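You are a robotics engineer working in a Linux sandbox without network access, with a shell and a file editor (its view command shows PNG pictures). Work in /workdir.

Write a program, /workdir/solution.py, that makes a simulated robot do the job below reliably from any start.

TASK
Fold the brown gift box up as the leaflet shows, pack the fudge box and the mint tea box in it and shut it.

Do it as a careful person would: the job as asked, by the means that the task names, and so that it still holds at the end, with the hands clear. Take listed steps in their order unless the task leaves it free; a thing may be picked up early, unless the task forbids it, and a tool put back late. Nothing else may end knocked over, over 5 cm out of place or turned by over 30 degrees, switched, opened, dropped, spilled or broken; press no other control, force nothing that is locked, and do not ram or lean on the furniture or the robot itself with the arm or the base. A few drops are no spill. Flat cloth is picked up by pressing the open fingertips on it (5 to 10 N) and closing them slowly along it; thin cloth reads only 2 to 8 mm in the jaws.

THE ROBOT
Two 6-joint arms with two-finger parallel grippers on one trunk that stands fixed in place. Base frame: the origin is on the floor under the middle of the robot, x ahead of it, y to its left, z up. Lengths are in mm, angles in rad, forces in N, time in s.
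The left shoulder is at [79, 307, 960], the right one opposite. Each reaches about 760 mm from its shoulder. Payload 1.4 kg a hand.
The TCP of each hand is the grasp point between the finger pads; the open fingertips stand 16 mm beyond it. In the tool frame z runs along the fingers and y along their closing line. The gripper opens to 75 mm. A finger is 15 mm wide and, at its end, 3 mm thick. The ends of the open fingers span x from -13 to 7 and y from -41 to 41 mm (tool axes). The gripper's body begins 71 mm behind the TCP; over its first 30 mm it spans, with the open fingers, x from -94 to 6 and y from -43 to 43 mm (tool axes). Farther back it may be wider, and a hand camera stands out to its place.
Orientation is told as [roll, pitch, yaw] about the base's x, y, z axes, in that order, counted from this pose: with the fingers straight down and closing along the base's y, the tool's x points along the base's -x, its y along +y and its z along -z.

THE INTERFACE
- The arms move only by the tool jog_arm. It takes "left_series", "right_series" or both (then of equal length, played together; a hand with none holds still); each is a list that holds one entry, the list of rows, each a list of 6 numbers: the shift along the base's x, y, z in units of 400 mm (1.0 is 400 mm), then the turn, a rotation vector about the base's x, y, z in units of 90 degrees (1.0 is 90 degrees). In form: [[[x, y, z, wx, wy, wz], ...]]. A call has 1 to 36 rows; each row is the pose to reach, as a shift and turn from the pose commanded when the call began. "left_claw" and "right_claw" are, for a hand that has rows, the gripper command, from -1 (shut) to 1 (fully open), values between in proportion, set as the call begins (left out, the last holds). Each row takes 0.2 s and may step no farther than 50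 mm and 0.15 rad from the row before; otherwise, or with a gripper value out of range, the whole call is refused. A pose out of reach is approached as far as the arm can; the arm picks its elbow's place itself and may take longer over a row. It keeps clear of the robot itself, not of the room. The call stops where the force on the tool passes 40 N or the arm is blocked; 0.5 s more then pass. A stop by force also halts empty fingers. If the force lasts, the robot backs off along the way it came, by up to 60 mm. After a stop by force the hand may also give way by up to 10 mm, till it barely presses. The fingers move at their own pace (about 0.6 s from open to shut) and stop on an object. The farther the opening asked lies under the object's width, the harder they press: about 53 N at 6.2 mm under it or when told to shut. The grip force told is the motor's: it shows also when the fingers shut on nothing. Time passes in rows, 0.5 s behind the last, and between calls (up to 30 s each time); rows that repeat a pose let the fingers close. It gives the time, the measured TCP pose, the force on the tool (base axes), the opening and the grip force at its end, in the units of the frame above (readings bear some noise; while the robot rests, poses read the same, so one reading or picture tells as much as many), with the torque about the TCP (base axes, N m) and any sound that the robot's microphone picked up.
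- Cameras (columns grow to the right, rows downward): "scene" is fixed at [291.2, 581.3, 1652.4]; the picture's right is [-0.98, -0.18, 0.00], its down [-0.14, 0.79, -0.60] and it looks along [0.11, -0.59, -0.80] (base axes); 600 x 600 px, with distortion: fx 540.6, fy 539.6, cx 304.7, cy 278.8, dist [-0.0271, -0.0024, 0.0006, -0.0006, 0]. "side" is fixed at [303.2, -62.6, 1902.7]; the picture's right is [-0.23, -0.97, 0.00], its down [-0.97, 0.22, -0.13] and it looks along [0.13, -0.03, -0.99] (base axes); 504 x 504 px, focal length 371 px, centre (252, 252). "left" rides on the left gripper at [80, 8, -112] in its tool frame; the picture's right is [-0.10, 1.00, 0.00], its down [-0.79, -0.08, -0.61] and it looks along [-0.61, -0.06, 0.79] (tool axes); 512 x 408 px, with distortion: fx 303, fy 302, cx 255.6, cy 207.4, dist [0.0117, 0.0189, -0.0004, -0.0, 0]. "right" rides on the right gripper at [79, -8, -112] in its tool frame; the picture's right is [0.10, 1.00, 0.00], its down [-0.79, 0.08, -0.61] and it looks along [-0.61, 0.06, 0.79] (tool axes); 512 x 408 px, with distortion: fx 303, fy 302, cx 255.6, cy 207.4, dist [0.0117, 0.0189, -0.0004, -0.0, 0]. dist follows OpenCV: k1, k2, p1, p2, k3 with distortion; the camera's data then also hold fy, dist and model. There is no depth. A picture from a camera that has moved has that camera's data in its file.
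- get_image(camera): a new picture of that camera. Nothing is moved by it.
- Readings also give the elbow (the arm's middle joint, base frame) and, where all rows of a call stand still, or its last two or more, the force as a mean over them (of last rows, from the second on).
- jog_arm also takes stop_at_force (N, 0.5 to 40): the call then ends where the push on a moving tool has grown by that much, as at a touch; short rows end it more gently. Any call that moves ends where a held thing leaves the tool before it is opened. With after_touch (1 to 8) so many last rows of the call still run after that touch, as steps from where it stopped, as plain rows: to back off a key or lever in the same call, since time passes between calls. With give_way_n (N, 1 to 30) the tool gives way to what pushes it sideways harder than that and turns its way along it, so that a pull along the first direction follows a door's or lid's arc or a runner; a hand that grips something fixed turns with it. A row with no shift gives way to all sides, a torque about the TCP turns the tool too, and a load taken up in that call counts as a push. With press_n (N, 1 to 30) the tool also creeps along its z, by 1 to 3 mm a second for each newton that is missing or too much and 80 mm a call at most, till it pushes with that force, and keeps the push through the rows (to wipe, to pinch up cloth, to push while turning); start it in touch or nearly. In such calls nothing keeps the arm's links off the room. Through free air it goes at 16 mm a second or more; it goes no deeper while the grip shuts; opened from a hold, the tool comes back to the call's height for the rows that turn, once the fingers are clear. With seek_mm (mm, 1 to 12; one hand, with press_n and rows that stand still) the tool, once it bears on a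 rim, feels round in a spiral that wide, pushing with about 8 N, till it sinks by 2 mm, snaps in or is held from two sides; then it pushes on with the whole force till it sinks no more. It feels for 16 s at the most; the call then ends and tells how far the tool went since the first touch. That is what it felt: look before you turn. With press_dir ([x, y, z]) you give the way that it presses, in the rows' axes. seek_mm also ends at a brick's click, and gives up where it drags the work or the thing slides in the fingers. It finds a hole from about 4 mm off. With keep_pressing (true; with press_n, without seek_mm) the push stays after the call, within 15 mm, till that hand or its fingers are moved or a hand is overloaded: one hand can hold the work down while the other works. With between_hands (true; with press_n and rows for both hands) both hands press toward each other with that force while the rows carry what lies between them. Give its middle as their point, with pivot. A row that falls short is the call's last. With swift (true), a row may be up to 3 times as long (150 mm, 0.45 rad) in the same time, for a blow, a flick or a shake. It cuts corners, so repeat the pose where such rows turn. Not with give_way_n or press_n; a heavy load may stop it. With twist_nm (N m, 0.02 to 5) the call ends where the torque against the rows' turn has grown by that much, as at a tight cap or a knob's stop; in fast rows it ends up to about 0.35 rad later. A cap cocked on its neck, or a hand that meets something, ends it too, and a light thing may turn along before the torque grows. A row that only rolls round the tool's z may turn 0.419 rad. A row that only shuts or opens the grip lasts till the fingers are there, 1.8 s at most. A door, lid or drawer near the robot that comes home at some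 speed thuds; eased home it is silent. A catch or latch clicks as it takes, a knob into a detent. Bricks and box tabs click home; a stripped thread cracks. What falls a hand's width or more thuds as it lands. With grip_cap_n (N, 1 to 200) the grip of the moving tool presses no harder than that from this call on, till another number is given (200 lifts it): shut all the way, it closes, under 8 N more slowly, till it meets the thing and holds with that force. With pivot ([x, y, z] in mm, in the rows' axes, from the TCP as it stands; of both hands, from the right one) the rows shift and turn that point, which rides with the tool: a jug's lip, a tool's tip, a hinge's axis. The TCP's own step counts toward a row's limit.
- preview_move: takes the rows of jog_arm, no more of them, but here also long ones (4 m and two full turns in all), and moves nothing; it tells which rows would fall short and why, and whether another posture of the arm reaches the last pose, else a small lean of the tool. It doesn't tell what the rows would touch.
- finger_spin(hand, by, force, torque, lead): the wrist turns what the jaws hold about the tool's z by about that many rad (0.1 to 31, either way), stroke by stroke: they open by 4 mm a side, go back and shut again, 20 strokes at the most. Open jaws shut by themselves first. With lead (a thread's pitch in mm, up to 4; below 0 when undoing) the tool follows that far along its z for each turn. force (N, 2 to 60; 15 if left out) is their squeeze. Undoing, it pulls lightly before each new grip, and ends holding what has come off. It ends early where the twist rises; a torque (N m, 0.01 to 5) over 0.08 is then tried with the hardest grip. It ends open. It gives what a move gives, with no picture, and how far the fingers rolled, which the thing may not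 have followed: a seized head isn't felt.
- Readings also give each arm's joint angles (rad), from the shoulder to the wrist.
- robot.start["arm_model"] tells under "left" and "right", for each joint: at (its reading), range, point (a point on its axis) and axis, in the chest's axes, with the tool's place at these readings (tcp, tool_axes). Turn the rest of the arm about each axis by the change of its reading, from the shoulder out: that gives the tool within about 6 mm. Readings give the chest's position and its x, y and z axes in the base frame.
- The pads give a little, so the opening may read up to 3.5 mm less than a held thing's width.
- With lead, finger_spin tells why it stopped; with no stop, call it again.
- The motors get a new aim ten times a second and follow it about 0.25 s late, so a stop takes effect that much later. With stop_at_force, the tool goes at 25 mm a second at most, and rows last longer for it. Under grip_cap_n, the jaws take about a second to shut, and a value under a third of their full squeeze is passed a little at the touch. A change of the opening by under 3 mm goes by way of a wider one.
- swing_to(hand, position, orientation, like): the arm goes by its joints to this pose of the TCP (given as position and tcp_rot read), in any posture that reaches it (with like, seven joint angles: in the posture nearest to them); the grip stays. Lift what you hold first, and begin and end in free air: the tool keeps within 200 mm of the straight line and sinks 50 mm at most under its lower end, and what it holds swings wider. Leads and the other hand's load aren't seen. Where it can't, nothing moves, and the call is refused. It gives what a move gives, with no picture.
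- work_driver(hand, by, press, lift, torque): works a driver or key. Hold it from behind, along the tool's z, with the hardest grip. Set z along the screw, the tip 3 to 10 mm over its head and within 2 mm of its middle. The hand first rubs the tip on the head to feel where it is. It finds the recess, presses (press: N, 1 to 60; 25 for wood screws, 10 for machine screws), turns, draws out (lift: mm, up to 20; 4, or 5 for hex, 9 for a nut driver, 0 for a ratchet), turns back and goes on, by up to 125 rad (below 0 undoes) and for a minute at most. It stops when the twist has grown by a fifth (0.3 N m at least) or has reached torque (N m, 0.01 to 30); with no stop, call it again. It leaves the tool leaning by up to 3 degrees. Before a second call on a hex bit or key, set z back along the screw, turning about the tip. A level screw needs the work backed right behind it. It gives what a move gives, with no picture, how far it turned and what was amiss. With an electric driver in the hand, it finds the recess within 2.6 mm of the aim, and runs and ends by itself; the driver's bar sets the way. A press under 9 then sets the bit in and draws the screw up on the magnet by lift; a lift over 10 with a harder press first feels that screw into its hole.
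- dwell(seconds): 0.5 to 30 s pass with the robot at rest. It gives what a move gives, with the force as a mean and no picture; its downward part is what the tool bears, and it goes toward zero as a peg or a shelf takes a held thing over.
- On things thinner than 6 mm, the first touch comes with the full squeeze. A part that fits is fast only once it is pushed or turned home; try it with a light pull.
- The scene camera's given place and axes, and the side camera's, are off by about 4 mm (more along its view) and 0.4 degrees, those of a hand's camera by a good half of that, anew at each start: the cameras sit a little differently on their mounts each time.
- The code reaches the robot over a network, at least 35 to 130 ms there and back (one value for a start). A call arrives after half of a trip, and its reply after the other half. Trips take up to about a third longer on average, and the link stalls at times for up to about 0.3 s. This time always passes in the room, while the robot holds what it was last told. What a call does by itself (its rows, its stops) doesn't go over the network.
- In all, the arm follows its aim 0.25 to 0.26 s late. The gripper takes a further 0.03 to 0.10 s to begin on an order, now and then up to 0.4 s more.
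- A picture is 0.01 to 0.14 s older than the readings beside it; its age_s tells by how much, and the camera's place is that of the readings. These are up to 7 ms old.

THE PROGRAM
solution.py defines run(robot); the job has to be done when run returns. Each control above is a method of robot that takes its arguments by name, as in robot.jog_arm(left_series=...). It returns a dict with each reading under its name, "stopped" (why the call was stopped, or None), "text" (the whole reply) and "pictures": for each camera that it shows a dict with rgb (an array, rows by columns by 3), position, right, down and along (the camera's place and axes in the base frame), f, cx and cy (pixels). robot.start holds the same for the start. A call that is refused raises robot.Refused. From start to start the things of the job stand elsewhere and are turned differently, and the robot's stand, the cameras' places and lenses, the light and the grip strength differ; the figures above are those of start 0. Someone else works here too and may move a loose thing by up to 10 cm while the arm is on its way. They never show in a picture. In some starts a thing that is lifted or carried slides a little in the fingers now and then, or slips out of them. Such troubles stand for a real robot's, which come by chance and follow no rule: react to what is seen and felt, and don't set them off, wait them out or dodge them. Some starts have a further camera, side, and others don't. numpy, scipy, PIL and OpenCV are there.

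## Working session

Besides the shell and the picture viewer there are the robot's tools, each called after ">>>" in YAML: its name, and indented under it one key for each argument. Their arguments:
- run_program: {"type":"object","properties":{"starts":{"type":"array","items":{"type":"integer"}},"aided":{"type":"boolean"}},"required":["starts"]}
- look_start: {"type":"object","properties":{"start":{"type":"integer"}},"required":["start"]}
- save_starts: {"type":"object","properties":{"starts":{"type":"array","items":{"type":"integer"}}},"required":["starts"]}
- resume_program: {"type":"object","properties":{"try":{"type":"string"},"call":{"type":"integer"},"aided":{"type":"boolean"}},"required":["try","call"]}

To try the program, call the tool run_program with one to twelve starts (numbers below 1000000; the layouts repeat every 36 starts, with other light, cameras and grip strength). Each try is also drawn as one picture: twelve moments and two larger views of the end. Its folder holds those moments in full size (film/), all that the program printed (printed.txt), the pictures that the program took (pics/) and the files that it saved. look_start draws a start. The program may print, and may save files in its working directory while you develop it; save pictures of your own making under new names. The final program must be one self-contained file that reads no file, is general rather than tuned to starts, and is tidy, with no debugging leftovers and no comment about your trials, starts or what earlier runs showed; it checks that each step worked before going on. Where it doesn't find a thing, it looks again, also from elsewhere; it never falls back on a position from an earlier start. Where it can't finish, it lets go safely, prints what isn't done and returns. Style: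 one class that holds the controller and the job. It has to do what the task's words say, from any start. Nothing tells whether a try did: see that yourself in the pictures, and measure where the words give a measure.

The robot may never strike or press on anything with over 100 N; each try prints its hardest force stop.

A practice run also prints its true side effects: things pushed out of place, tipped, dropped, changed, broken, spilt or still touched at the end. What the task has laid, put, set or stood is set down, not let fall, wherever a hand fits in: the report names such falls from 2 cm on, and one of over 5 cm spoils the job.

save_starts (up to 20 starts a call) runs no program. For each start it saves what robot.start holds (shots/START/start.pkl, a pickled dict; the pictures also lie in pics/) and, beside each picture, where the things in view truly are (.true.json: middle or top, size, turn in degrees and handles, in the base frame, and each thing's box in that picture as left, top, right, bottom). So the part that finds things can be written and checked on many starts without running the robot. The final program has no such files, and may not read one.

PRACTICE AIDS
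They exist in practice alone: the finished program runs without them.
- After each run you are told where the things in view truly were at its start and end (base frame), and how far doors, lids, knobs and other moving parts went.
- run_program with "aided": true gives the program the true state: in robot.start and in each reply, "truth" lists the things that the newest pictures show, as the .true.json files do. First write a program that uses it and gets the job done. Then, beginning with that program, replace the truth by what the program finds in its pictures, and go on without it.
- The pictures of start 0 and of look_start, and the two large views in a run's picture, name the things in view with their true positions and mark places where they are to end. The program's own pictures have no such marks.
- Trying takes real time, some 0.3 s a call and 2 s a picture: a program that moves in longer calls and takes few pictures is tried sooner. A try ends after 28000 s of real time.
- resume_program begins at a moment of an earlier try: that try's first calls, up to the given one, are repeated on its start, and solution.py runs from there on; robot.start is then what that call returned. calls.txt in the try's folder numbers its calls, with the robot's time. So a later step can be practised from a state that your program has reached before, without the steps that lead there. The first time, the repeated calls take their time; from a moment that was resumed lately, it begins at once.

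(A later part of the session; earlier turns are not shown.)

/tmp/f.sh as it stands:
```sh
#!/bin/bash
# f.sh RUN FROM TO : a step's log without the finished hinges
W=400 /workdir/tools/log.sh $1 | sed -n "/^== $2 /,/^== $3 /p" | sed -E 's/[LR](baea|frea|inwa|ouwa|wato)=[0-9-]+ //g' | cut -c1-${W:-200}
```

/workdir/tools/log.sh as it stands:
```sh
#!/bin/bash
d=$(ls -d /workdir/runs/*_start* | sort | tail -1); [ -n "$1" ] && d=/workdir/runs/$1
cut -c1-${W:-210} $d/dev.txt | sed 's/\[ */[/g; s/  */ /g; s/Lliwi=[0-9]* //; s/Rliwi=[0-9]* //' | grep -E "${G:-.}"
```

>>> run_program:
  starts: [5,32,28,12,19,18,23,0]
  aided: true

```text
start 5: the program ran to its end; ended at 906 s after 582 calls; force stops 1, the hardest at 40 N; side effects: none; picture: runs/079_start5/film.png
truly, at the start (base frame, mm): brown gift box middle [458.0, -34.0, 741.0], turned -117.0 degrees; fudge box middle [693.0, 220.0, 750.0], turned -70.0 degrees; brown gift box inside top [462.0, -36.0, 743.0], turned -117.0 degrees; mint tea box middle [481.0, -359.0, 750.0], turned -134.0 degrees; brown gift box right inner wall middle [365.0, -219.0, 741.0], turned to 0.0 degrees (shut 90.0, open 0.0); brown gift box right wall top middle [381.0, -187.0, 741.0], turned to 0.0 degrees (shut 90.0, open 0.0); brown gift box left front ear middle [431.0, 124.0, 741.0], turned to -0.0 degrees (shut 90.0, open 0.0); brown gift box right outer wall middle [397.0, -155.0, 741.0], turned to 0.0 degrees (shut 90.0, open 0.0)
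truly, at the end (base frame, mm): brown gift box middle [401.0, 4.0, 741.0], turned -94.0 degrees; brown gift box right wall top middle [393.0, -96.0, 807.0], turned to 90.0 degrees (shut 90.0, open 0.0); brown gift box left wall top middle [408.0, 104.0, 807.0], turned to 80.0 degrees (shut 90.0, open 0.0); brown gift box right outer wall middle [393.0, -99.0, 774.0], turned to 89.6 degrees (shut 90.0, open 0.0); brown gift box right inner wall middle [393.0, -92.0, 774.0], turned to 89.3 degrees (shut 90.0, open 0.0); brown gift box right front ear middle [356.0, -93.0, 774.0], turned to 89.6 degrees (shut 90.0, open 0.0); brown gift box left outer wall middle [408.0, 107.0, 774.0], turned to 89.7 degrees (shut 90.0, open 0.0); brown gift box left inner wall middle [408.0, 100.0, 776.0], turned to 99.3 degrees (shut 90.0, open 0.0); brown gift box left lid wing middle [407.0, 96.0, 780.0], turned to 89.1 degrees (shut 90.0, open 0.0); brown gift box lid middle [401.0, 4.0, 804.0], turned to 90.9 degrees (shut 90.0, open 0.0); brown gift box front wall middle [335.0, 9.0, 774.0], turned to 86.8 degrees (shut 90.0, open 0.0); brown gift box tuck flap middle [339.0, 8.0, 773.0], turned to 88.6 degrees (shut 90.0, open 0.0); brown gift box back wall middle [464.0, -1.0, 774.0], turned to 91.2 degrees (shut 90.0, open 0.0)
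truly, parts that move: brown gift box right inner wall turns from 90 (shut) to 0 (open) degrees: 0 at the start, 0 to 136.3 on the way, 89.3 at the end; brown gift box right wall top turns from 90 (shut) to 0 (open) degrees: 0 at the start, -1.1 to 92.4 on the way, 90 at the end; brown gift box left front ear turns from 90 (shut) to 0 (open) degrees: -0 at the start, -27.9 to 161.6 on the way, 89.6 at the end; brown gift box right outer wall turns from 90 (shut) to 0 (open) degrees: 0 at the start, -0.1 to 90.9 on the way, 89.6 at the end; brown gift box right back ear turns from 90 (shut) to 0 (open) degrees: 0 at the start, -8.2 to 146.3 on the way, 89.5 at the end; brown gift box right front ear turns from 90 (shut) to 0 (open) degrees: -0 at the start, -27.9 to 160.2 on the way, 89.6 at the end; brown gift box right lid wing turns from 90 (shut) to 0 (open) degrees: 0 at the start, 0 to 149.9 on the way, 89.1 at the end; brown gift box left inner wall turns from 90 (shut) to 0 (open) degrees: 0 at the start, 0 to 130.7 on the way, 99.3 at the end
DONE

start 32: the program ran to its end; ended at 808 s after 501 calls; force stops 0; side effects: none; picture: runs/079_start32/film.png
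truly, at the start (base frame, mm): brown gift box middle [387.0, 121.0, 741.0], turned -95.0 degrees; fudge box middle [636.0, 338.0, 750.0], turned -104.0 degrees; brown gift box inside top [391.0, 121.0, 743.0], turned -95.0 degrees; mint tea box middle [296.0, -254.0, 750.0], turned 6.0 degrees; brown gift box right front ear middle [280.0, 2.0, 741.0], turned to -0.0 degrees (shut 90.0, open 0.0); brown gift box right wall top middle [371.0, -50.0, 741.0], turned to 0.0 degrees (shut 90.0, open 0.0); brown gift box right inner wall middle [367.0, -85.0, 741.0], turned to 0.0 degrees (shut 90.0, open 0.0); brown gift box right outer wall middle [374.0, -14.0, 741.0], turned to 0.0 degrees (shut 90.0, open 0.0); brown gift box front wall middle [291.0, 130.0, 741.0], turned to 0.0 degrees (shut 90.0, open 0.0); brown gift box right back ear middle [470.0, -16.0, 741.0], turned to 0.0 degrees (shut 90.0, open 0.0); brown gift box back wall middle [483.0, 112.0, 741.0], turned to -0.0 degrees (shut 90.0, open 0.0); brown gift box left inner wall middle [406.0, 327.0, 741.0], turned to 0.0 degrees (shut 90.0, open 0.0); brown gift box left front ear middle [304.0, 258.0, 741.0], turned to -0.0 degrees (shut 90.0, open 0.0); brown gift box right lid wing middle [568.0, -13.0, 741.0], turned to 0.0 degrees (shut 90.0, open 0.0); brown gift box left wall top middle [403.0, 292.0, 741.0], turned to 0.0 degrees (shut 90.0, open 0.0); brown gift box left outer wall middle [399.0, 257.0, 741.0], turned to 0.0 degrees (shut 90.0, open 0.0)
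truly, at the end (base frame, mm): brown gift box middle [401.0, 2.0, 741.0], turned -96.0 degrees; brown gift box left wall top middle [412.0, 102.0, 807.0], turned to 79.4 degrees (shut 90.0, open 0.0); brown gift box right wall top middle [391.0, -98.0, 807.0], turned to 78.6 degrees (shut 90.0, open 0.0); brown gift box left front ear middle [374.0, 106.0, 775.0], turned to 89.6 degrees (shut 90.0, open 0.0); brown gift box left outer wall middle [412.0, 105.0, 774.0], turned to 89.7 degrees (shut 90.0, open 0.0); brown gift box right outer wall middle [391.0, -101.0, 774.0], turned to 89.7 degrees (shut 90.0, open 0.0); brown gift box left inner wall middle [411.0, 98.0, 776.0], turned to 99.9 degrees (shut 90.0, open 0.0); brown gift box right inner wall middle [391.0, -94.0, 776.0], turned to 100.6 degrees (shut 90.0, open 0.0); brown gift box right front ear middle [353.0, -94.0, 775.0], turned to 89.6 degrees (shut 90.0, open 0.0); brown gift box right lid wing middle [392.0, -90.0, 780.0], turned to 89.1 degrees (shut 90.0, open 0.0); box leaflet middle [666.0, -287.0, 873.0], turned -103.0 degrees; brown gift box lid middle [402.0, 2.0, 804.0], turned to 90.9 degrees (shut 90.0, open 0.0); brown gift box front wall middle [335.0, 9.0, 774.0], turned to 85.6 degrees (shut 90.0, open 0.0); brown gift box tuck flap middle [340.0, 8.0, 773.0], turned to 88.6 degrees (shut 90.0, open 0.0); brown gift box back wall middle [464.0, -5.0, 774.0], turned to 91.2 degrees (shut 90.0, open 0.0)
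truly, parts that move: brown gift box right front ear turns from 90 (shut) to 0 (open) degrees: -0 at the start, -23.1 to 160.7 on the way, 89.6 at the end; brown gift box right wall top turns from 90 (shut) to 0 (open) degrees: 0 at the start, -0.2 to 80.9 on the way, 78.6 at the end; brown gift box right inner wall turns from 90 (shut) to 0 (open) degrees: 0 at the start, 0 to 132.2 on the way, 100.6 at the end; brown gift box right outer wall turns from 90 (shut) to 0 (open) degrees: 0 at the start, -0.2 to 90.8 on the way, 89.7 at the end; brown gift box front wall turns from 90 (shut) to 0 (open) degrees: 0 at the start, 0 to 144.8 on the way, 85.6 at the end; brown gift box right back ear turns from 90 (shut) to 0 (open) degrees: 0 at the start, -20.6 to 152.9 on the way, 89.6 at the end; brown gift box back wall turns from 90 (shut) to 0 (open) degrees: -0 at the start, -0.1 to 145 on the way, 91.2 at the end; brown gift box left inner wall turns from 90 (shut) to 0 (open) degrees: 0 at the start, 0 to 129.4 on the way, 99.9 at the end
DONE

start 28: the program ran to its end; ended at 969 s after 644 calls; force stops 2, the hardest at 40 N; side effects: none; picture: runs/079_start28/film.png
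truly, at the start (base frame, mm): brown gift box middle [356.0, 68.0, 741.0], turned -175.0 degrees; fudge box middle [451.0, 451.0, 750.0], turned 36.0 degrees; brown gift box inside top [356.0, 64.0, 743.0], turned -175.0 degrees; mint tea box middle [250.0, -340.0, 750.0], turned -45.0 degrees; brown gift box front wall middle [347.0, 164.0, 741.0], turned to 0.0 degrees (shut 90.0, open 0.0); brown gift box right front ear middle [219.0, 151.0, 741.0], turned to -0.0 degrees (shut 90.0, open 0.0); brown gift box right lid wing middle [258.0, -134.0, 741.0], turned to 0.0 degrees (shut 90.0, open 0.0); brown gift box left front ear middle [475.0, 175.0, 741.0], turned to -0.0 degrees (shut 90.0, open 0.0); brown gift box right back ear middle [237.0, -39.0, 741.0], turned to 0.0 degrees (shut 90.0, open 0.0); brown gift box lid middle [374.0, -122.0, 741.0], turned to 0.0 degrees (shut 90.0, open 0.0); brown gift box back wall middle [365.0, -28.0, 741.0], turned to -0.0 degrees (shut 90.0, open 0.0); brown gift box right outer wall middle [221.0, 55.0, 741.0], turned to -0.0 degrees (shut 90.0, open 0.0); brown gift box left outer wall middle [491.0, 81.0, 741.0], turned to 0.0 degrees (shut 90.0, open 0.0); brown gift box right wall top middle [185.0, 52.0, 741.0], turned to 0.0 degrees (shut 90.0, open 0.0); brown gift box tuck flap middle [383.0, -213.0, 741.0], turned to -0.0 degrees (shut 90.0, open 0.0); brown gift box left wall top middle [527.0, 84.0, 741.0], turned to 0.0 degrees (shut 90.0, open 0.0)
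truly, at the end (base frame, mm): brown gift box middle [395.0, -16.0, 741.0], turned -71.0 degrees; fudge box middle [381.0, 28.0, 753.0], turned 19.0 degrees; brown gift box inside top [399.0, -15.0, 743.0], turned -71.0 degrees; mint tea box middle [415.0, -52.0, 753.0], turned 19.0 degrees; brown gift box left front ear middle [329.0, 67.0, 773.0], turned to 89.6 degrees (shut 90.0, open 0.0); brown gift box tuck flap middle [405.0, -13.0, 948.0], turned to 28.0 degrees (shut 90.0, open 0.0); brown gift box left outer wall middle [361.0, 82.0, 774.0], turned to 89.7 degrees (shut 90.0, open 0.0); brown gift box lid middle [439.0, -1.0, 867.0], turned to 13.7 degrees (shut 90.0, open 0.0); brown gift box left inner wall middle [363.0, 75.0, 776.0], turned to 102.0 degrees (shut 90.0, open 0.0); brown gift box right lid wing middle [447.0, -98.0, 862.0], turned to 85.2 degrees (shut 90.0, open 0.0); brown gift box left wall top middle [362.0, 79.0, 807.0], turned to 77.2 degrees (shut 90.0, open 0.0); brown gift box left back ear middle [395.0, 90.0, 772.0], turned to 89.6 degrees (shut 90.0, open 0.0); brown gift box right wall top middle [428.0, -111.0, 807.0], turned to 88.5 degrees (shut 90.0, open 0.0); brown gift box front wall middle [334.0, -37.0, 774.0], turned to 89.7 degrees (shut 90.0, open 0.0); brown gift box left lid wing middle [386.0, 79.0, 862.0], turned to 88.5 degrees (shut 90.0, open 0.0); brown gift box right front ear middle [394.0, -122.0, 773.0], turned to 89.6 degrees (shut 90.0, open 0.0)
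truly, parts that move: brown gift box front wall turns from 90 (shut) to 0 (open) degrees: 0 at the start, -0.4 to 143 on the way, 89.7 at the end; brown gift box right front ear turns from 90 (shut) to 0 (open) degrees: -0 at the start, -18 to 157.4 on the way, 89.6 at the end; brown gift box right lid wing turns from 90 (shut) to 0 (open) degrees: 0 at the start, -4.4 to 148.7 on the way, 85.2 at the end; brown gift box left front ear turns from 90 (shut) to 0 (open) degrees: -0 at the start, -18 to 159 on the way, 89.6 at the end; brown gift box right back ear turns from 90 (shut) to 0 (open) degrees: 0 at the start, -19.9 to 149.6 on the way, 89.5 at the end; brown gift box lid turns from 90 (shut) to 0 (open) degrees: 0 at the start, -2.1 to 29.3 on the way, 13.7 at the end; brown gift box back wall turns from 90 (shut) to 0 (open) degrees: -0 at the start, -0.1 to 144.7 on the way, 91.2 at the end; brown gift box right outer wall turns from 90 (shut) to 0 (open) degrees: -0 at the start, -0.1 to 90.6 on the way, 89.6 at the end
[5 #235 grip<pinch_up<start_side: the arms stopped: out of reach] [5 #254 pinch_up<start_side: the arms stopped: out of reach] [5 #273 pinch_up<start_side: the arms stopped: out of reach] [16 #618 lower_lid<shut_lid: the tuck flap slipped from the fingers] [16 #644 check_card<hold_lid<raise_lid: the right hand has no card between its fingers] DIED SystemError('enough')

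start 12: the program ran to its end; ended at 794 s after 507 calls; force stops 0; side effects: none; picture: runs/079_start12/film.png
truly, at the start (base frame, mm): brown gift box middle [292.0, -34.0, 741.0], turned -85.0 degrees; fudge box middle [377.0, 242.0, 750.0], turned 133.0 degrees; brown gift box inside top [296.0, -33.0, 743.0], turned -85.0 degrees; mint tea box middle [356.0, -399.0, 750.0], turned -122.0 degrees; brown gift box left outer wall middle [281.0, 102.0, 741.0], turned to 0.0 degrees (shut 90.0, open 0.0); brown gift box left back ear middle [376.0, 103.0, 741.0], turned to 0.0 degrees (shut 90.0, open 0.0); brown gift box left wall top middle [277.0, 138.0, 741.0], turned to 0.0 degrees (shut 90.0, open 0.0); brown gift box back wall middle [388.0, -25.0, 741.0], turned to -0.0 degrees (shut 90.0, open 0.0); brown gift box left inner wall middle [275.0, 173.0, 741.0], turned to 0.0 degrees (shut 90.0, open 0.0); brown gift box right inner wall middle [310.0, -240.0, 741.0], turned to 0.0 degrees (shut 90.0, open 0.0); brown gift box right wall top middle [307.0, -205.0, 741.0], turned to 0.0 degrees (shut 90.0, open 0.0); brown gift box right outer wall middle [304.0, -169.0, 741.0], turned to 0.0 degrees (shut 90.0, open 0.0); brown gift box left front ear middle [186.0, 87.0, 741.0], turned to -0.0 degrees (shut 90.0, open 0.0); brown gift box left lid wing middle [474.0, 99.0, 741.0], turned to 0.0 degrees (shut 90.0, open 0.0); brown gift box right back ear middle [398.0, -154.0, 741.0], turned to 0.0 degrees (shut 90.0, open 0.0); brown gift box front wall middle [196.0, -42.0, 741.0], turned to 0.0 degrees (shut 90.0, open 0.0)
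truly, at the end (base frame, mm): brown gift box right wall top middle [403.0, -102.0, 807.0], turned to 81.3 degrees (shut 90.0, open 0.0); brown gift box left wall top middle [409.0, 99.0, 807.0], turned to 79.3 degrees (shut 90.0, open 0.0); brown gift box right outer wall middle [403.0, -105.0, 774.0], turned to 89.6 degrees (shut 90.0, open 0.0); brown gift box right front ear middle [366.0, -101.0, 774.0], turned to 89.6 degrees (shut 90.0, open 0.0); brown gift box right inner wall middle [404.0, -98.0, 776.0], turned to 98.0 degrees (shut 90.0, open 0.0); brown gift box left outer wall middle [409.0, 102.0, 774.0], turned to 89.7 degrees (shut 90.0, open 0.0); brown gift box right lid wing middle [404.0, -94.0, 780.0], turned to 89.1 degrees (shut 90.0, open 0.0); brown gift box left inner wall middle [408.0, 95.0, 776.0], turned to 100.0 degrees (shut 90.0, open 0.0); box leaflet middle [650.0, -433.0, 873.0], turned -96.0 degrees; brown gift box lid middle [406.0, -2.0, 804.0], turned to 90.9 degrees (shut 90.0, open 0.0); brown gift box tuck flap middle [345.0, 0.0, 773.0], turned to 88.6 degrees (shut 90.0, open 0.0); brown gift box front wall middle [340.0, 0.0, 774.0], turned to 86.5 degrees (shut 90.0, open 0.0); brown gift box back wall middle [469.0, -3.0, 774.0], turned to 91.2 degrees (shut 90.0, open 0.0)
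truly, parts that move: brown gift box left outer wall turns from 90 (shut) to 0 (open) degrees: 0 at the start, -0.1 to 90.5 on the way, 89.7 at the end; brown gift box left back ear turns from 90 (shut) to 0 (open) degrees: 0 at the start, -15.6 to 145 on the way, 89.6 at the end; brown gift box left wall top turns from 90 (shut) to 0 (open) degrees: 0 at the start, -1.1 to 81.2 on the way, 79.3 at the end; brown gift box back wall turns from 90 (shut) to 0 (open) degrees: -0 at the start, -0.1 to 144.6 on the way, 91.2 at the end; brown gift box left inner wall turns from 90 (shut) to 0 (open) degrees: 0 at the start, 0 to 132.7 on the way, 100 at the end; brown gift box right inner wall turns from 90 (shut) to 0 (open) degrees: 0 at the start, 0 to 133 on the way, 98 at the end; brown gift box right wall top turns from 90 (shut) to 0 (open) degrees: 0 at the start, -0.4 to 83.1 on the way, 81.3 at the end; brown gift box right outer wall turns from 90 (shut) to 0 (open) degrees: 0 at the start, -0.1 to 90.9 on the way, 89.6 at the end
DONE

start 19: the program ran to its end; ended at 824 s after 528 calls; force stops 1, the hardest at 40 N; side effects: none; picture: runs/079_start19/film.png
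truly, at the start (base frame, mm): brown gift box middle [413.0, -69.0, 741.0], turned -86.0 degrees; fudge box middle [620.0, 135.0, 750.0], turned 171.0 degrees; brown gift box inside top [417.0, -69.0, 743.0], turned -86.0 degrees; mint tea box middle [481.0, -456.0, 750.0], turned -113.0 degrees; brown gift box right front ear middle [326.0, -204.0, 741.0], turned to -0.0 degrees (shut 90.0, open 0.0); brown gift box right wall top middle [424.0, -241.0, 741.0], turned to 0.0 degrees (shut 90.0, open 0.0); brown gift box right outer wall middle [422.0, -205.0, 741.0], turned to 0.0 degrees (shut 90.0, open 0.0); brown gift box right inner wall middle [426.0, -276.0, 741.0], turned to 0.0 degrees (shut 90.0, open 0.0); brown gift box front wall middle [317.0, -76.0, 741.0], turned to 0.0 degrees (shut 90.0, open 0.0); brown gift box right back ear middle [516.0, -191.0, 741.0], turned to 0.0 degrees (shut 90.0, open 0.0); brown gift box back wall middle [509.0, -63.0, 741.0], turned to -0.0 degrees (shut 90.0, open 0.0); brown gift box left front ear middle [309.0, 53.0, 741.0], turned to -0.0 degrees (shut 90.0, open 0.0); brown gift box right lid wing middle [613.0, -173.0, 741.0], turned to 0.0 degrees (shut 90.0, open 0.0); brown gift box left outer wall middle [404.0, 66.0, 741.0], turned to 0.0 degrees (shut 90.0, open 0.0); brown gift box left inner wall middle [399.0, 137.0, 741.0], turned to 0.0 degrees (shut 90.0, open 0.0); brown gift box lid middle [604.0, -57.0, 741.0], turned to -0.0 degrees (shut 90.0, open 0.0)
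truly, at the end (base frame, mm): brown gift box middle [391.0, 2.0, 741.0], turned -94.0 degrees; brown gift box left wall top middle [398.0, 102.0, 807.0], turned to 80.3 degrees (shut 90.0, open 0.0); brown gift box right wall top middle [385.0, -98.0, 807.0], turned to 78.9 degrees (shut 90.0, open 0.0); brown gift box left front ear middle [359.0, 104.0, 776.0], turned to 89.6 degrees (shut 90.0, open 0.0); brown gift box left outer wall middle [398.0, 105.0, 774.0], turned to 89.6 degrees (shut 90.0, open 0.0); brown gift box right outer wall middle [385.0, -101.0, 774.0], turned to 89.7 degrees (shut 90.0, open 0.0); brown gift box left inner wall middle [398.0, 98.0, 776.0], turned to 99.0 degrees (shut 90.0, open 0.0); brown gift box left lid wing middle [398.0, 94.0, 780.0], turned to 89.1 degrees (shut 90.0, open 0.0); brown gift box right front ear middle [346.0, -95.0, 776.0], turned to 89.5 degrees (shut 90.0, open 0.0); brown gift box right inner wall middle [385.0, -94.0, 776.0], turned to 100.4 degrees (shut 90.0, open 0.0); brown gift box right lid wing middle [385.0, -90.0, 780.0], turned to 89.1 degrees (shut 90.0, open 0.0); brown gift box lid middle [392.0, 2.0, 804.0], turned to 90.9 degrees (shut 90.0, open 0.0); brown gift box front wall middle [324.0, 7.0, 774.0], turned to 84.0 degrees (shut 90.0, open 0.0); brown gift box tuck flap middle [330.0, 6.0, 773.0], turned to 88.5 degrees (shut 90.0, open 0.0); box leaflet middle [729.0, -432.0, 873.0], turned -93.0 degrees; brown gift box back wall middle [455.0, -2.0, 774.0], turned to 91.2 degrees (shut 90.0, open 0.0)
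truly, parts that move: brown gift box right front ear turns from 90 (shut) to 0 (open) degrees: -0 at the start, -21.7 to 152.6 on the way, 89.5 at the end; brown gift box right wall top turns from 90 (shut) to 0 (open) degrees: 0 at the start, -0.3 to 80.8 on the way, 78.9 at the end; brown gift box right outer wall turns from 90 (shut) to 0 (open) degrees: 0 at the start, -0.2 to 90.6 on the way, 89.7 at the end; brown gift box right inner wall turns from 90 (shut) to 0 (open) degrees: 0 at the start, 0 to 134.5 on the way, 100.4 at the end; brown gift box front wall turns from 90 (shut) to 0 (open) degrees: 0 at the start, 0 to 144.3 on the way, 84 at the end; brown gift box right back ear turns from 90 (shut) to 0 (open) degrees: 0 at the start, -8.2 to 152.7 on the way, 89.6 at the end; brown gift box back wall turns from 90 (shut) to 0 (open) degrees: -0 at the start, -0.1 to 145 on the way, 91.2 at the end; brown gift box left front ear turns from 90 (shut) to 0 (open) degrees: -0 at the start, -21.7 to 153.4 on the way, 89.6 at the end
DONE

start 18: the program ran to its end; ended at 871 s after 564 calls; force stops 0; side effects: none; picture: runs/079_start18/film.png
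truly, at the start (base frame, mm): brown gift box middle [426.0, -138.0, 741.0], turned -61.0 degrees; fudge box middle [584.0, 173.0, 750.0], turned -66.0 degrees; brown gift box inside top [429.0, -137.0, 743.0], turned -61.0 degrees; mint tea box middle [397.0, -504.0, 750.0], turned -136.0 degrees; brown gift box front wall middle [341.0, -185.0, 741.0], turned to 0.0 degrees (shut 90.0, open 0.0); brown gift box right front ear middle [404.0, -297.0, 741.0], turned to -0.0 degrees (shut 90.0, open 0.0); brown gift box right outer wall middle [491.0, -258.0, 741.0], turned to 0.0 degrees (shut 90.0, open 0.0); brown gift box right wall top middle [508.0, -289.0, 741.0], turned to 0.0 degrees (shut 90.0, open 0.0); brown gift box left front ear middle [281.0, -71.0, 741.0], turned to -0.0 degrees (shut 90.0, open 0.0); brown gift box right inner wall middle [525.0, -320.0, 741.0], turned to 0.0 degrees (shut 90.0, open 0.0); brown gift box left outer wall middle [361.0, -19.0, 741.0], turned to 0.0 degrees (shut 90.0, open 0.0); brown gift box right back ear middle [571.0, -206.0, 741.0], turned to 0.0 degrees (shut 90.0, open 0.0); brown gift box back wall middle [511.0, -92.0, 741.0], turned to -0.0 degrees (shut 90.0, open 0.0); brown gift box left wall top middle [344.0, 12.0, 741.0], turned to 0.0 degrees (shut 90.0, open 0.0); brown gift box left back ear middle [448.0, 20.0, 741.0], turned to 0.0 degrees (shut 90.0, open 0.0); brown gift box left inner wall middle [327.0, 43.0, 741.0], turned to 0.0 degrees (shut 90.0, open 0.0)
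truly, at the end (base frame, mm): brown gift box middle [410.0, 5.0, 741.0], turned -93.0 degrees; brown gift box left wall top middle [415.0, 105.0, 807.0], turned to 80.1 degrees (shut 90.0, open 0.0); brown gift box right wall top middle [404.0, -95.0, 807.0], turned to 78.5 degrees (shut 90.0, open 0.0); brown gift box left front ear middle [378.0, 107.0, 774.0], turned to 89.6 degrees (shut 90.0, open 0.0); brown gift box left outer wall middle [415.0, 108.0, 774.0], turned to 89.7 degrees (shut 90.0, open 0.0); brown gift box right outer wall middle [404.0, -99.0, 774.0], turned to 89.7 degrees (shut 90.0, open 0.0); brown gift box right front ear middle [367.0, -93.0, 774.0], turned to 89.6 degrees (shut 90.0, open 0.0); brown gift box left lid wing middle [415.0, 97.0, 780.0], turned to 89.1 degrees (shut 90.0, open 0.0); brown gift box right inner wall middle [404.0, -92.0, 776.0], turned to 100.8 degrees (shut 90.0, open 0.0); box leaflet middle [704.0, -425.0, 873.0], turned -93.0 degrees; brown gift box lid middle [410.0, 5.0, 804.0], turned to 90.9 degrees (shut 90.0, open 0.0); brown gift box front wall middle [344.0, 8.0, 774.0], turned to 86.6 degrees (shut 90.0, open 0.0); brown gift box tuck flap middle [348.0, 8.0, 773.0], turned to 88.6 degrees (shut 90.0, open 0.0); brown gift box back wall middle [473.0, 1.0, 774.0], turned to 91.2 degrees (shut 90.0, open 0.0)
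truly, parts that move: brown gift box front wall turns from 90 (shut) to 0 (open) degrees: 0 at the start, 0 to 145.1 on the way, 86.6 at the end; brown gift box right front ear turns from 90 (shut) to 0 (open) degrees: -0 at the start, -23.8 to 162.6 on the way, 89.6 at the end; brown gift box right outer wall turns from 90 (shut) to 0 (open) degrees: 0 at the start, -0.2 to 90.7 on the way, 89.7 at the end; brown gift box right wall top turns from 90 (shut) to 0 (open) degrees: 0 at the start, 0 to 80.7 on the way, 78.5 at the end; brown gift box left front ear turns from 90 (shut) to 0 (open) degrees: -0 at the start, -23.8 to 153.5 on the way, 89.6 at the end; brown gift box right inner wall turns from 90 (shut) to 0 (open) degrees: 0 at the start, 0 to 131.4 on the way, 100.8 at the end; brown gift box left outer wall turns from 90 (shut) to 0 (open) degrees: 0 at the start, -0.4 to 90.5 on the way, 89.7 at the end; brown gift box right back ear turns from 90 (shut) to 0 (open) degrees: 0 at the start, -8 to 154.7 on the way, 89.6 at the end
DONE

start 23: the program ran to its end; ended at 933 s after 606 calls; force stops 0; side effects: welcome box left roll is still touched; picture: runs/079_start23/film.png
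truly, at the start (base frame, mm): brown gift box middle [462.0, 1.0, 741.0], turned -90.0 degrees; fudge box middle [680.0, 230.0, 750.0], turned -62.0 degrees; brown gift box inside top [466.0, 1.0, 743.0], turned -90.0 degrees; mint tea box middle [552.0, -319.0, 750.0], turned 64.0 degrees; brown gift box left front ear middle [367.0, 131.0, 741.0], turned to -0.0 degrees (shut 90.0, open 0.0); brown gift box left wall top middle [463.0, 173.0, 741.0], turned to 0.0 degrees (shut 90.0, open 0.0); brown gift box left inner wall middle [463.0, 208.0, 741.0], turned to 0.0 degrees (shut 90.0, open 0.0); brown gift box left outer wall middle [463.0, 137.0, 741.0], turned to 0.0 degrees (shut 90.0, open 0.0); brown gift box front wall middle [365.0, 2.0, 741.0], turned to 0.0 degrees (shut 90.0, open 0.0); brown gift box left back ear middle [558.0, 129.0, 741.0], turned to 0.0 degrees (shut 90.0, open 0.0); brown gift box back wall middle [558.0, 0.0, 741.0], turned to -0.0 degrees (shut 90.0, open 0.0); brown gift box right front ear middle [365.0, -127.0, 741.0], turned to -0.0 degrees (shut 90.0, open 0.0); brown gift box left lid wing middle [655.0, 116.0, 741.0], turned to 0.0 degrees (shut 90.0, open 0.0); brown gift box right inner wall middle [460.0, -206.0, 741.0], turned to 0.0 degrees (shut 90.0, open 0.0); brown gift box right outer wall middle [460.0, -135.0, 741.0], turned to 0.0 degrees (shut 90.0, open 0.0); brown gift box lid middle [653.0, 0.0, 741.0], turned to -0.0 degrees (shut 90.0, open 0.0)
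truly, at the end (base frame, mm): brown gift box middle [376.0, 46.0, 741.0], turned -92.0 degrees; fudge box middle [384.0, 86.0, 753.0], turned -3.0 degrees; brown gift box inside top [380.0, 45.0, 743.0], turned -92.0 degrees; mint tea box middle [383.0, 0.0, 753.0], turned -1.0 degrees; brown gift box left front ear middle [344.0, 147.0, 774.0], turned to 90.0 degrees (shut 90.0, open 0.0); brown gift box left wall top middle [380.0, 145.0, 807.0], turned to 89.0 degrees (shut 90.0, open 0.0); brown gift box right lid wing middle [389.0, -48.0, 857.0], turned to 87.1 degrees (shut 90.0, open 0.0); brown gift box left inner wall middle [380.0, 141.0, 775.0], turned to 90.4 degrees (shut 90.0, open 0.0); brown gift box left outer wall middle [380.0, 149.0, 774.0], turned to 90.4 degrees (shut 90.0, open 0.0); brown gift box tuck flap middle [372.0, 46.0, 942.0], turned to 28.6 degrees (shut 90.0, open 0.0); brown gift box left lid wing middle [397.0, 138.0, 857.0], turned to 87.9 degrees (shut 90.0, open 0.0); brown gift box lid middle [416.0, 44.0, 865.0], turned to 20.0 degrees (shut 90.0, open 0.0); brown gift box right wall top middle [371.0, -55.0, 807.0], turned to 77.8 degrees (shut 90.0, open 0.0); brown gift box front wall middle [311.0, 48.0, 774.0], turned to 88.2 degrees (shut 90.0, open 0.0); brown gift box right inner wall middle [372.0, -51.0, 776.0], turned to 101.4 degrees (shut 90.0, open 0.0); brown gift box right front ear middle [335.0, -53.0, 774.0], turned to 89.6 degrees (shut 90.0, open 0.0)
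truly, parts that move: brown gift box left front ear turns from 90 (shut) to 0 (open) degrees: -0 at the start, -23.8 to 154 on the way, 90 at the end; brown gift box left wall top turns from 90 (shut) to 0 (open) degrees: 0 at the start, -1.1 to 91.8 on the way, 89 at the end; brown gift box left inner wall turns from 90 (shut) to 0 (open) degrees: 0 at the start, 0 to 127.6 on the way, 90.4 at the end; brown gift box left outer wall turns from 90 (shut) to 0 (open) degrees: 0 at the start, -0.1 to 90.5 on the way, 90.4 at the end; brown gift box front wall turns from 90 (shut) to 0 (open) degrees: 0 at the start, 0 to 145.1 on the way, 88.2 at the end; brown gift box left back ear turns from 90 (shut) to 0 (open) degrees: 0 at the start, -15.6 to 148.7 on the way, 89.6 at the end; brown gift box back wall turns from 90 (shut) to 0 (open) degrees: -0 at the start, -0.1 to 144.4 on the way, 91 at the end; brown gift box right front ear turns from 90 (shut) to 0 (open) degrees: -0 at the start, -23.8 to 159.5 on the way, 89.6 at the end
[16 #502 lower_lid<shut_lid: the tuck flap slipped from the fingers] [16 #528 check_card<hold_lid<raise_lid: the right hand has no card between its fingers] [16 #554 check_card<hold_lid<raise_lid: the right hand has no card between its fingers] [16 #580 check_card<hold_lid<raise_lid: the right hand has no card between its fingers] [16 #606 check_card<hold_lid<raise_lid: the right hand has no card between its fingers] DIED SystemError('enough')

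start 0: the program ran to its end; ended at 791 s after 505 calls; force stops 1, the hardest at 40 N; side effects: none; picture: runs/079_start0/film.png
truly, at the start (base frame, mm): brown gift box middle [412.0, -100.0, 741.0], turned -86.0 degrees; fudge box middle [576.0, 158.0, 750.0], turned 102.0 degrees; brown gift box inside top [416.0, -99.0, 743.0], turned -86.0 degrees; mint tea box middle [464.0, -472.0, 750.0], turned 11.0 degrees; brown gift box right inner wall middle [426.0, -306.0, 741.0], turned to 0.0 degrees (shut 90.0, open 0.0); brown gift box left inner wall middle [398.0, 107.0, 741.0], turned to 0.0 degrees (shut 90.0, open 0.0); brown gift box right wall top middle [423.0, -271.0, 741.0], turned to 0.0 degrees (shut 90.0, open 0.0); brown gift box right front ear middle [325.0, -234.0, 741.0], turned to -0.0 degrees (shut 90.0, open 0.0); brown gift box left wall top middle [400.0, 72.0, 741.0], turned to 0.0 degrees (shut 90.0, open 0.0); brown gift box right outer wall middle [421.0, -235.0, 741.0], turned to 0.0 degrees (shut 90.0, open 0.0)
truly, at the end (base frame, mm): brown gift box middle [420.0, -19.0, 741.0], turned -89.0 degrees; brown gift box right wall top middle [421.0, -119.0, 807.0], turned to 79.5 degrees (shut 90.0, open 0.0); brown gift box right front ear middle [384.0, -120.0, 774.0], turned to 89.6 degrees (shut 90.0, open 0.0); brown gift box left wall top middle [419.0, 81.0, 806.0], turned to 91.2 degrees (shut 90.0, open 0.0); brown gift box right outer wall middle [421.0, -123.0, 774.0], turned to 89.7 degrees (shut 90.0, open 0.0); brown gift box right inner wall middle [421.0, -115.0, 776.0], turned to 99.8 degrees (shut 90.0, open 0.0); brown gift box left outer wall middle [419.0, 84.0, 774.0],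 turned to 89.6 degrees (shut 90.0, open 0.0); brown gift box left inner wall middle [419.0, 77.0, 774.0], turned to 88.2 degrees (shut 90.0, open 0.0); brown gift box lid middle [420.0, -19.0, 804.0], turned to 90.9 degrees (shut 90.0, open 0.0); brown gift box front wall middle [354.0, -20.0, 774.0], turned to 86.7 degrees (shut 90.0, open 0.0); brown gift box tuck flap middle [359.0, -20.0, 773.0], turned to 88.6 degrees (shut 90.0, open 0.0); box leaflet middle [739.0, -442.0, 873.0], turned -107.0 degrees; brown gift box back wall middle [484.0, -18.0, 774.0], turned to 91.2 degrees (shut 90.0, open 0.0)
truly, parts that move: brown gift box right inner wall turns from 90 (shut) to 0 (open) degrees: 0 at the start, 0 to 134.9 on the way, 99.8 at the end; brown gift box left inner wall turns from 90 (shut) to 0 (open) degrees: 0 at the start, 0 to 136 on the way, 88.2 at the end; brown gift box right wall top turns from 90 (shut) to 0 (open) degrees: 0 at the start, -0.3 to 81.4 on the way, 79.5 at the end; brown gift box right front ear turns from 90 (shut) to 0 (open) degrees: -0 at the start, -24 to 155.4 on the way, 89.6 at the end; brown gift box left wall top turns from 90 (shut) to 0 (open) degrees: 0 at the start, -0.1 to 92.8 on the way, 91.2 at the end; brown gift box right outer wall turns from 90 (shut) to 0 (open) degrees: 0 at the start, -0.2 to 90.6 on the way, 89.7 at the end; brown gift box right back ear turns from 90 (shut) to 0 (open) degrees: 0 at the start, -19.7 to 157.4 on the way, 89.6 at the end; brown gift box front wall turns from 90 (shut) to 0 (open) degrees: 0 at the start, 0 to 145.1 on the way, 86.7 at the end
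DONE
```

```bash
cd /workdir; for r in 079_start28 079_start23; do echo; W=160 /tmp/f.sh $r 16 end | head -48; done
```

```text
== 16 call 592 t=893 bawa=86 frwa=90 box[402, -3, 741]-2/0
 tuck the flap in and shut the lid f[405, 41, 753]-2/0 m[408, -44, 753]-2/0
#597 EST 0.56 [402.2 -1.6 -2.6] d[-0.1 -0.3 0.1] | bawa=86 frwa=90 box[402, -3, 741]-2/0
#601 lid held R[72 34 235] e[-1 -1 1] a0 F[0 2 4] g2.1 | bawa=86 frwa=90 li=2 box[400, -2, 742]-3/0
#602 flap bent 68 R[4 32 207] e[-2 -3 1] a1 F[1 1 6] g2.1 | bawa=88 frwa=90 li=10 tufl=60 box[398, -2, 741]-2/0
#603 flap a R[6 34 197] e[1 3 -4] a1 F[0 1 5] g10.5 | bawa=88 frwa=90 li=14 tufl=55 box[398, -2, 741]-2/0
#604 flap b R[-3 34 164] e[-1 3 -7] a2 F[1 0 6] g36.7 | bawa=91 frwa=90 li=24 tufl=41 box[398, -2, 741]-2/0
#605 flap 4.5 R[-1 35 154] e[-1 4 -9] a2 F[0 -1 4] g36.7 | bawa=91 frwa=90 li=29 tufl=34 box[399, -1, 741]-2/0
#606 upright R[15 36 155] e[-3 5 -14] a3 F[-1 0 1] g36.7 | bawa=91 frwa=90 li=26 tufl=35 box[400, -1, 741]-1/0
#608 astride L[54 20 178] e[-3 -3 2] a1 F[-4 1 -1] g64.0 R[15 37 155] e[-3 6 -14] a3 F[0 -1 1] g36.8 | bawa=91 frwa=90 li=26 tufl=35 box[400, -1, 741]-1/0
#609 handed L[53 17 175] e[0 -1 2] a0 F[-1 1 0] g52.1 R[16 36 155] e[-2 5 -14] a3 F[1 -2 -1] g36.8 | bawa=91 frwa=90 li=26 tufl=35 box[400, -1, 741]-1/0
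#610 handed L[47 17 166] e[-1 -1 -7] a1 F[4 -1 0] g42.9 R[16 36 154] e[-2 5 -15] a3 F[-1 -1 2] g36.8 | bawa=91 frwa=90 li=26 tufl=35 box[400, -1, 741]-1/0
#611 handed L[48 20 164] e[0 2 -10] a1 F[1 0 0] g42.9 R[19 33 168] e[1 2 -1] a1 F[-1 0 0] g36.8 | bawa=91 frwa=90 li=22 tufl=34 box[400, -2, 741]-2/0
#614 box held L[49 21 163] e[0 3 -11] a2 F[2 0 0] g43.2 R[-44 75 63] e[-1 -1 2] a1 F[1 0 6] g0.0 | bawa=91 frwa=90 li=19 tufl=29 box[400, -2, 741]-2/0
#615 12 (0.1) L[19 24 154] e[-8 6 -13] a3 F[6 1 1] g43.0 R[-45 75 63] e[-2 -2 2] a1 F[0 0 8] g0.0 | bawa=91 frwa=90 li=29 tufl=28 box[384, 4, 741]6/0
#616 22 (0.0) L[11 23 152] e[1 5 -4] a1 F[5 0 3] g43.0 R[-47 76 62] e[-4 -1 1] a1 F[0 1 7] g0.0 | bawa=91 frwa=90 li=29 tufl=28 box[377, 5, 741]10/0
#617 32 (0.1) L[11 23 152] e[15 5 7] a3 F[5 2 4] g43.0 R[-47 76 62] e[-4 -1 1] a1 F[0 0 7] g0.0 | bawa=91 frwa=90 li=29 tufl=28 box[377, 5, 741]10/0
#618 FAIL lower_lid<shut_lid L[17 187 240] e[-3 -3 0] a1 F[2 1 1] g74.5 R[-47 76 61] e[-4 -1 1] a1 F[0 0 7] g0.0 | bawa=91 frwa=90 li=14 tufl=28 box[372, 5, 741
Trouble in the step "tuck the flap in and shut the lid": the tuck flap slipped from the fingers.
#632 EST 0.59 [372.7 4.7 13.3] d[-29.5 6.3 15.9] li=20 | bawa=91 frwa=90 li=14 tufl=28 box[374, 3, 741]14/0
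#637 EST 0.60 [371.4 2.8 13.7] d[-1.3 -1.9 0.4] li=19 tufl=109 | bawa=91 frwa=90 li=14 tufl=28 box[374, 3, 741]14/0
#641 box held L[-67 104 24] e[-24 28 -40] a11 F[0 0 1] g0.0 | bawa=91 frwa=90 li=14 tufl=28 box[395, -16, 741]19/0
#644 FAIL check_card<hold_lid<raise_lid L[-68 105 23] e[-25 29 -41] a11 F[0 0 2] g0.0 R[-8 35 156] e[-2 0 -3] a1 F[0 0 0] g0.0 | bawa=91 frwa=90 li=14 tufl=28 b
n.py", line 1787, in run
 try: experiment(g)
 ~~~~~~~~~~^^^
 File "solution.py", line 1795, in experiment
 g.run_from(0)
 ~~~~~~~~~~^^^
 File "solution.py", line 1774, in run_from
 if not s.attempt(*st): return SUMMARY.append('GAVE UP')
 ~~~~~~~~~^^^^^
 File "solution.py", line 1770, in attempt
 return GiftBoxPacker.attempt(s, what, logged, *a)
 ~~~~~~~~~~~~~~~~~~~~~^^^^^^^^^^^^^^^^^^^^^
 File "solution.py", line 1701, in attempt
 step(*arguments)
 ~~~~^^^^^^^^^^^^
 File "solution.py", line 1767, in logged
 if s.fails >= MAX_FAILS: raise SystemError('enough')
 ^^^^^^^^^^^^^^^^^^^^^^^^^^^
SystemError: enough
#644 died L[-68 105 23] e[-25 29 -41] a11 F[0 0 2] g0.0 R[-8 35 156] e[-2 0 -3] a1 F[0 0 0] g0.0 | bawa=91 frwa=90 li=14 tufl=28 box[395, -16, 741]19/0

== 16 call 472 t=747 bawa=91 frwa=90 box[399, 0, 741]-2/0
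 tuck the flap in and shut the lid f[407, 41, 753]-3/0 m[405, -43, 753]-1/0
#477 EST 0.42 [393.7 3. -2. ] d[0. -0.5 -0.1] | bawa=91 frwa=90 box[399, 0, 741]-2/0
#481 lid held R[71 37 233] e[-1 2 -2] a1 F[-2 1 1] g2.1 | bawa=91 frwa=90 li=-2 tufl=-2 box[397, 1, 742]-3/0
#482 flap bent 72 R[7 36 205] e[2 1 2] a0 F[0 2 6] g2.1 | bawa=91 frwa=90 li=11 tufl=60 box[396, 0, 741]-2/0
#483 flap a R[7 35 196] e[2 4 -2] a1 F[-1 2 7] g10.3 | bawa=91 frwa=90 li=15 tufl=56 box[396, 0, 741]-2/0
#484 flap b R[4 34 180] e[5 3 10] a2 F[-1 2 6] g36.8 | bawa=91 frwa=90 li=15 tufl=58 box[396, 0, 741]-2/0
#485 flap 4.5 R[9 32 178] e[8 1 16] a3 F[-2 1 8] g37.2 | bawa=91 frwa=90 li=16 tufl=57 box[396, 0, 741]-2/0
#486 flap 5.0 R[6 31 178] e[5 0 16] a4 F[-1 1 7] g37.2 | bawa=91 frwa=90 li=18 tufl=57 box[396, 0, 741]-2/0
#487 flap 5.5 R[5 32 177] e[4 1 15] a3 F[-2 0 7] g36.9 | bawa=91 frwa=90 li=18 tufl=57 box[396, 0, 741]-2/0
#488 flap 6.0 R[5 31 176] e[4 0 14] a3 F[-1 1 6] g36.9 | bawa=91 frwa=90 li=18 tufl=57 box[396, 0, 741]-2/0
#489 flap 6.5 R[5 32 176] e[4 1 14] a3 F[-2 1 7] g36.9 | bawa=91 frwa=90 li=19 tufl=57 box[396, 0, 741]-2/0
#490 flap 7.0 R[1 33 160] e[1 2 -3] a1 F[-1 0 6] g36.7 | bawa=91 frwa=90 li=31 tufl=38 box[396, 0, 741]-1/0
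#491 upright R[13 39 144] e[-6 8 -24] a5 F[-2 0 3] g36.4 | bawa=91 frwa=90 li=37 tufl=32 box[398, 0, 741]-1/0
#493 astride L[54 21 178] e[-3 -2 1] a1 F[-6 1 -1] g64.2 R[13 39 143] e[-6 8 -25] a5 F[-3 0 2] g36.4 | bawa=91 frwa=90 li=37 tufl=31 box[398, 0, 741]-1/0
#494 handed L[53 17 176] e[0 -1 3] a1 F[0 0 1] g52.2 R[13 39 143] e[-6 8 -25] a5 F[-1 1 1] g36.3 | bawa=91 frwa=90 li=37 tufl=31 box[398, 0, 741]-1/0
#495 handed L[47 19 167] e[-2 1 -7] a1 F[3 0 0] g43.0 R[13 39 142] e[-6 8 -26] a6 F[-3 1 0] g36.3 | bawa=91 frwa=90 li=37 tufl=31 box[398, 0, 741]-1/0
#496 handed L[46 22 162] e[-2 4 -12] a2 F[3 0 1] g43.0 R[20 34 163] e[1 3 -5] a1 F[1 0 -1] g36.4 | bawa=91 frwa=90 li=29 tufl=31 box[398, 1, 741]-1/0
#499 box held L[48 22 162] e[0 4 -12] a2 F[2 -1 1] g43.0 R[-30 73 74] e[13 -4 13] a4 F[-1 2 10] g0.0 | bawa=91 frwa=90 li=24 tufl=30 box[398, 22, 741]-4/0
#500 12 (0.0) L[17 23 154] e[-10 5 -12] a3 F[4 0 2] g42.8 R[-30 73 74] e[13 -4 13] a4 F[0 1 10] g0.0 | bawa=91 frwa=90 li=41 tufl=30 box[397, 23, 741]-3/0
#501 22 (0.1) L[-1 24 144] e[-11 6 -13] a4 F[3 1 2] g42.8 R[-30 73 74] e[13 -4 13] a4 F[-1 2 11] g0.0 | bawa=91 frwa=90 li=52 tufl=30 box[397, 23, 741]-3/0
#502 FAIL lower_lid<shut_lid L[18 190 241] e[-2 0 1] a0 F[3 1 1] g75.1 R[-30 73 74] e[13 -4 13] a4 F[0 0 10] g0.0 | bawa=91 frwa=90 li=26 tufl=30 box[396, 24, 7
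Trouble in the step "tuck the flap in and shut the lid": the tuck flap slipped from the fingers.
#516 EST 0.57 [392.8 31.5 -2.9] d[-1. 28.5 -0.9] li=30 | bawa=91 frwa=90 li=26 tufl=30 box[396, 28, 741]-4/0
#521 EST 0.50 [393. 31.3 -3.2] d[0.2 -0.1 -0.3] li=29 tufl=92 | bawa=91 frwa=90 li=26 tufl=30 box[396, 28, 741]-4/0
#525 box held L[-47 75 67] e[-4 -1 3] a1 F[-1 0 12] g0.0 | bawa=91 frwa=90 li=26 tufl=30 box[396, 28, 741]-4/0
#528 FAIL check_card<hold_lid<raise_lid L[-46 74 67] e[-3 -2 3] a1 F[-2 0 12] g0.0 R[-29 38 150] e[0 3 -5] a1 F[0 0 0] g0.0 | bawa=91 frwa=90 li=22 tufl=29 box[
Trouble in the step "tuck the flap in and shut the lid": the right hand has no card between its fingers.
#542 EST 0.42 [385.6 38.6 -3. ] d[-7.3 7.3 0.2] li=25 | bawa=91 frwa=89 li=21 tufl=29 box[389, 35, 741]-3/0
#547 EST 0.38 [386.8 38.5 -2.1] d[1.2 -0.2 0.9] li=25 tufl=112 | bawa=91 frwa=89 li=21 tufl=29 box[389, 35, 741]-3/0
#551 box held L[-47 74 68] e[-4 -2 4] a1 F[0 1 11] g0.2 | bawa=91 frwa=89 li=21 tufl=29 box[389, 35, 741]-3/0
#554 FAIL check_card<hold_lid<raise_lid L[-47 73 68] e[-4 -3 4] a1 F[-2 1 12] g0.2 R[-14 37 145] e[0 2 -4] a1 F[1 0 -1] g0.1 | bawa=91 frwa=89 li=20 tufl=29 box
Trouble in the step "tuck the flap in and shut the lid": the right hand has no card between its fingers.
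#568 EST 0.46 [378.6 44.7 -1. ] d[-8.2 6.3 1.1] li=25 | bawa=91 frwa=89 li=21 tufl=29 box[382, 41, 741]-3/0
#573 EST 0.38 [379. 44.5 -2.1] d[0.4 -0.2 -1.1] li=24 tufl=116 | bawa=91 frwa=89 li=21 tufl=29 box[382, 41, 741]-3/0
#577 box held L[-45 74 68] e[-2 -2 4] a1 F[-2 2 12] g0.0 | bawa=91 frwa=88 li=21 tufl=29 box[382, 41, 741]-3/0
#580 FAIL check_card<hold_lid<raise_lid L[-46 74 68] e[-3 -2 4] a1 F[-2 1 12] g0.0 R[-11 37 145] e[-1 2 -4] a1 F[0 0 0] g0.1 | bawa=91 frwa=88 li=20 tufl=29 box
Trouble in the step "tuck the flap in and shut the lid": the right hand has no card between its fingers.
#594 EST 0.46 [371.8 49. -1.5] d[-7.2 4.5 0.7] li=25 | bawa=91 frwa=88 li=21 tufl=29 box[376, 46, 741]-2/0
#599 EST 0.39 [372.4 49.1 -1.7] d[0.6 0. -0.2] li=24 tufl=116 | bawa=91 frwa=88 li=21 tufl=29 box[376, 46, 741]-2/0
#603 box held L[-45 74 67] e[-2 -2 3] a1 F[-1 0 11] g0.1 | bawa=91 frwa=88 li=21 tufl=29 box[376, 46, 741]-2/0
#606 FAIL check_card<hold_lid<raise_lid L[-45 74 67] e[-2 -2 3] a1 F[-1 0 11] g0.1 R[-11 36 145] e[0 1 -4] a1 F[1 -1 -1] g0.1 | bawa=91 frwa=88 li=20 tufl=29 bo
n.py", line 1787, in run
 try: experiment(g)
 ~~~~~~~~~~^^^
 File "solution.py", line 1795, in experiment
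 g.run_from(0)
 ~~~~~~~~~~^^^
```

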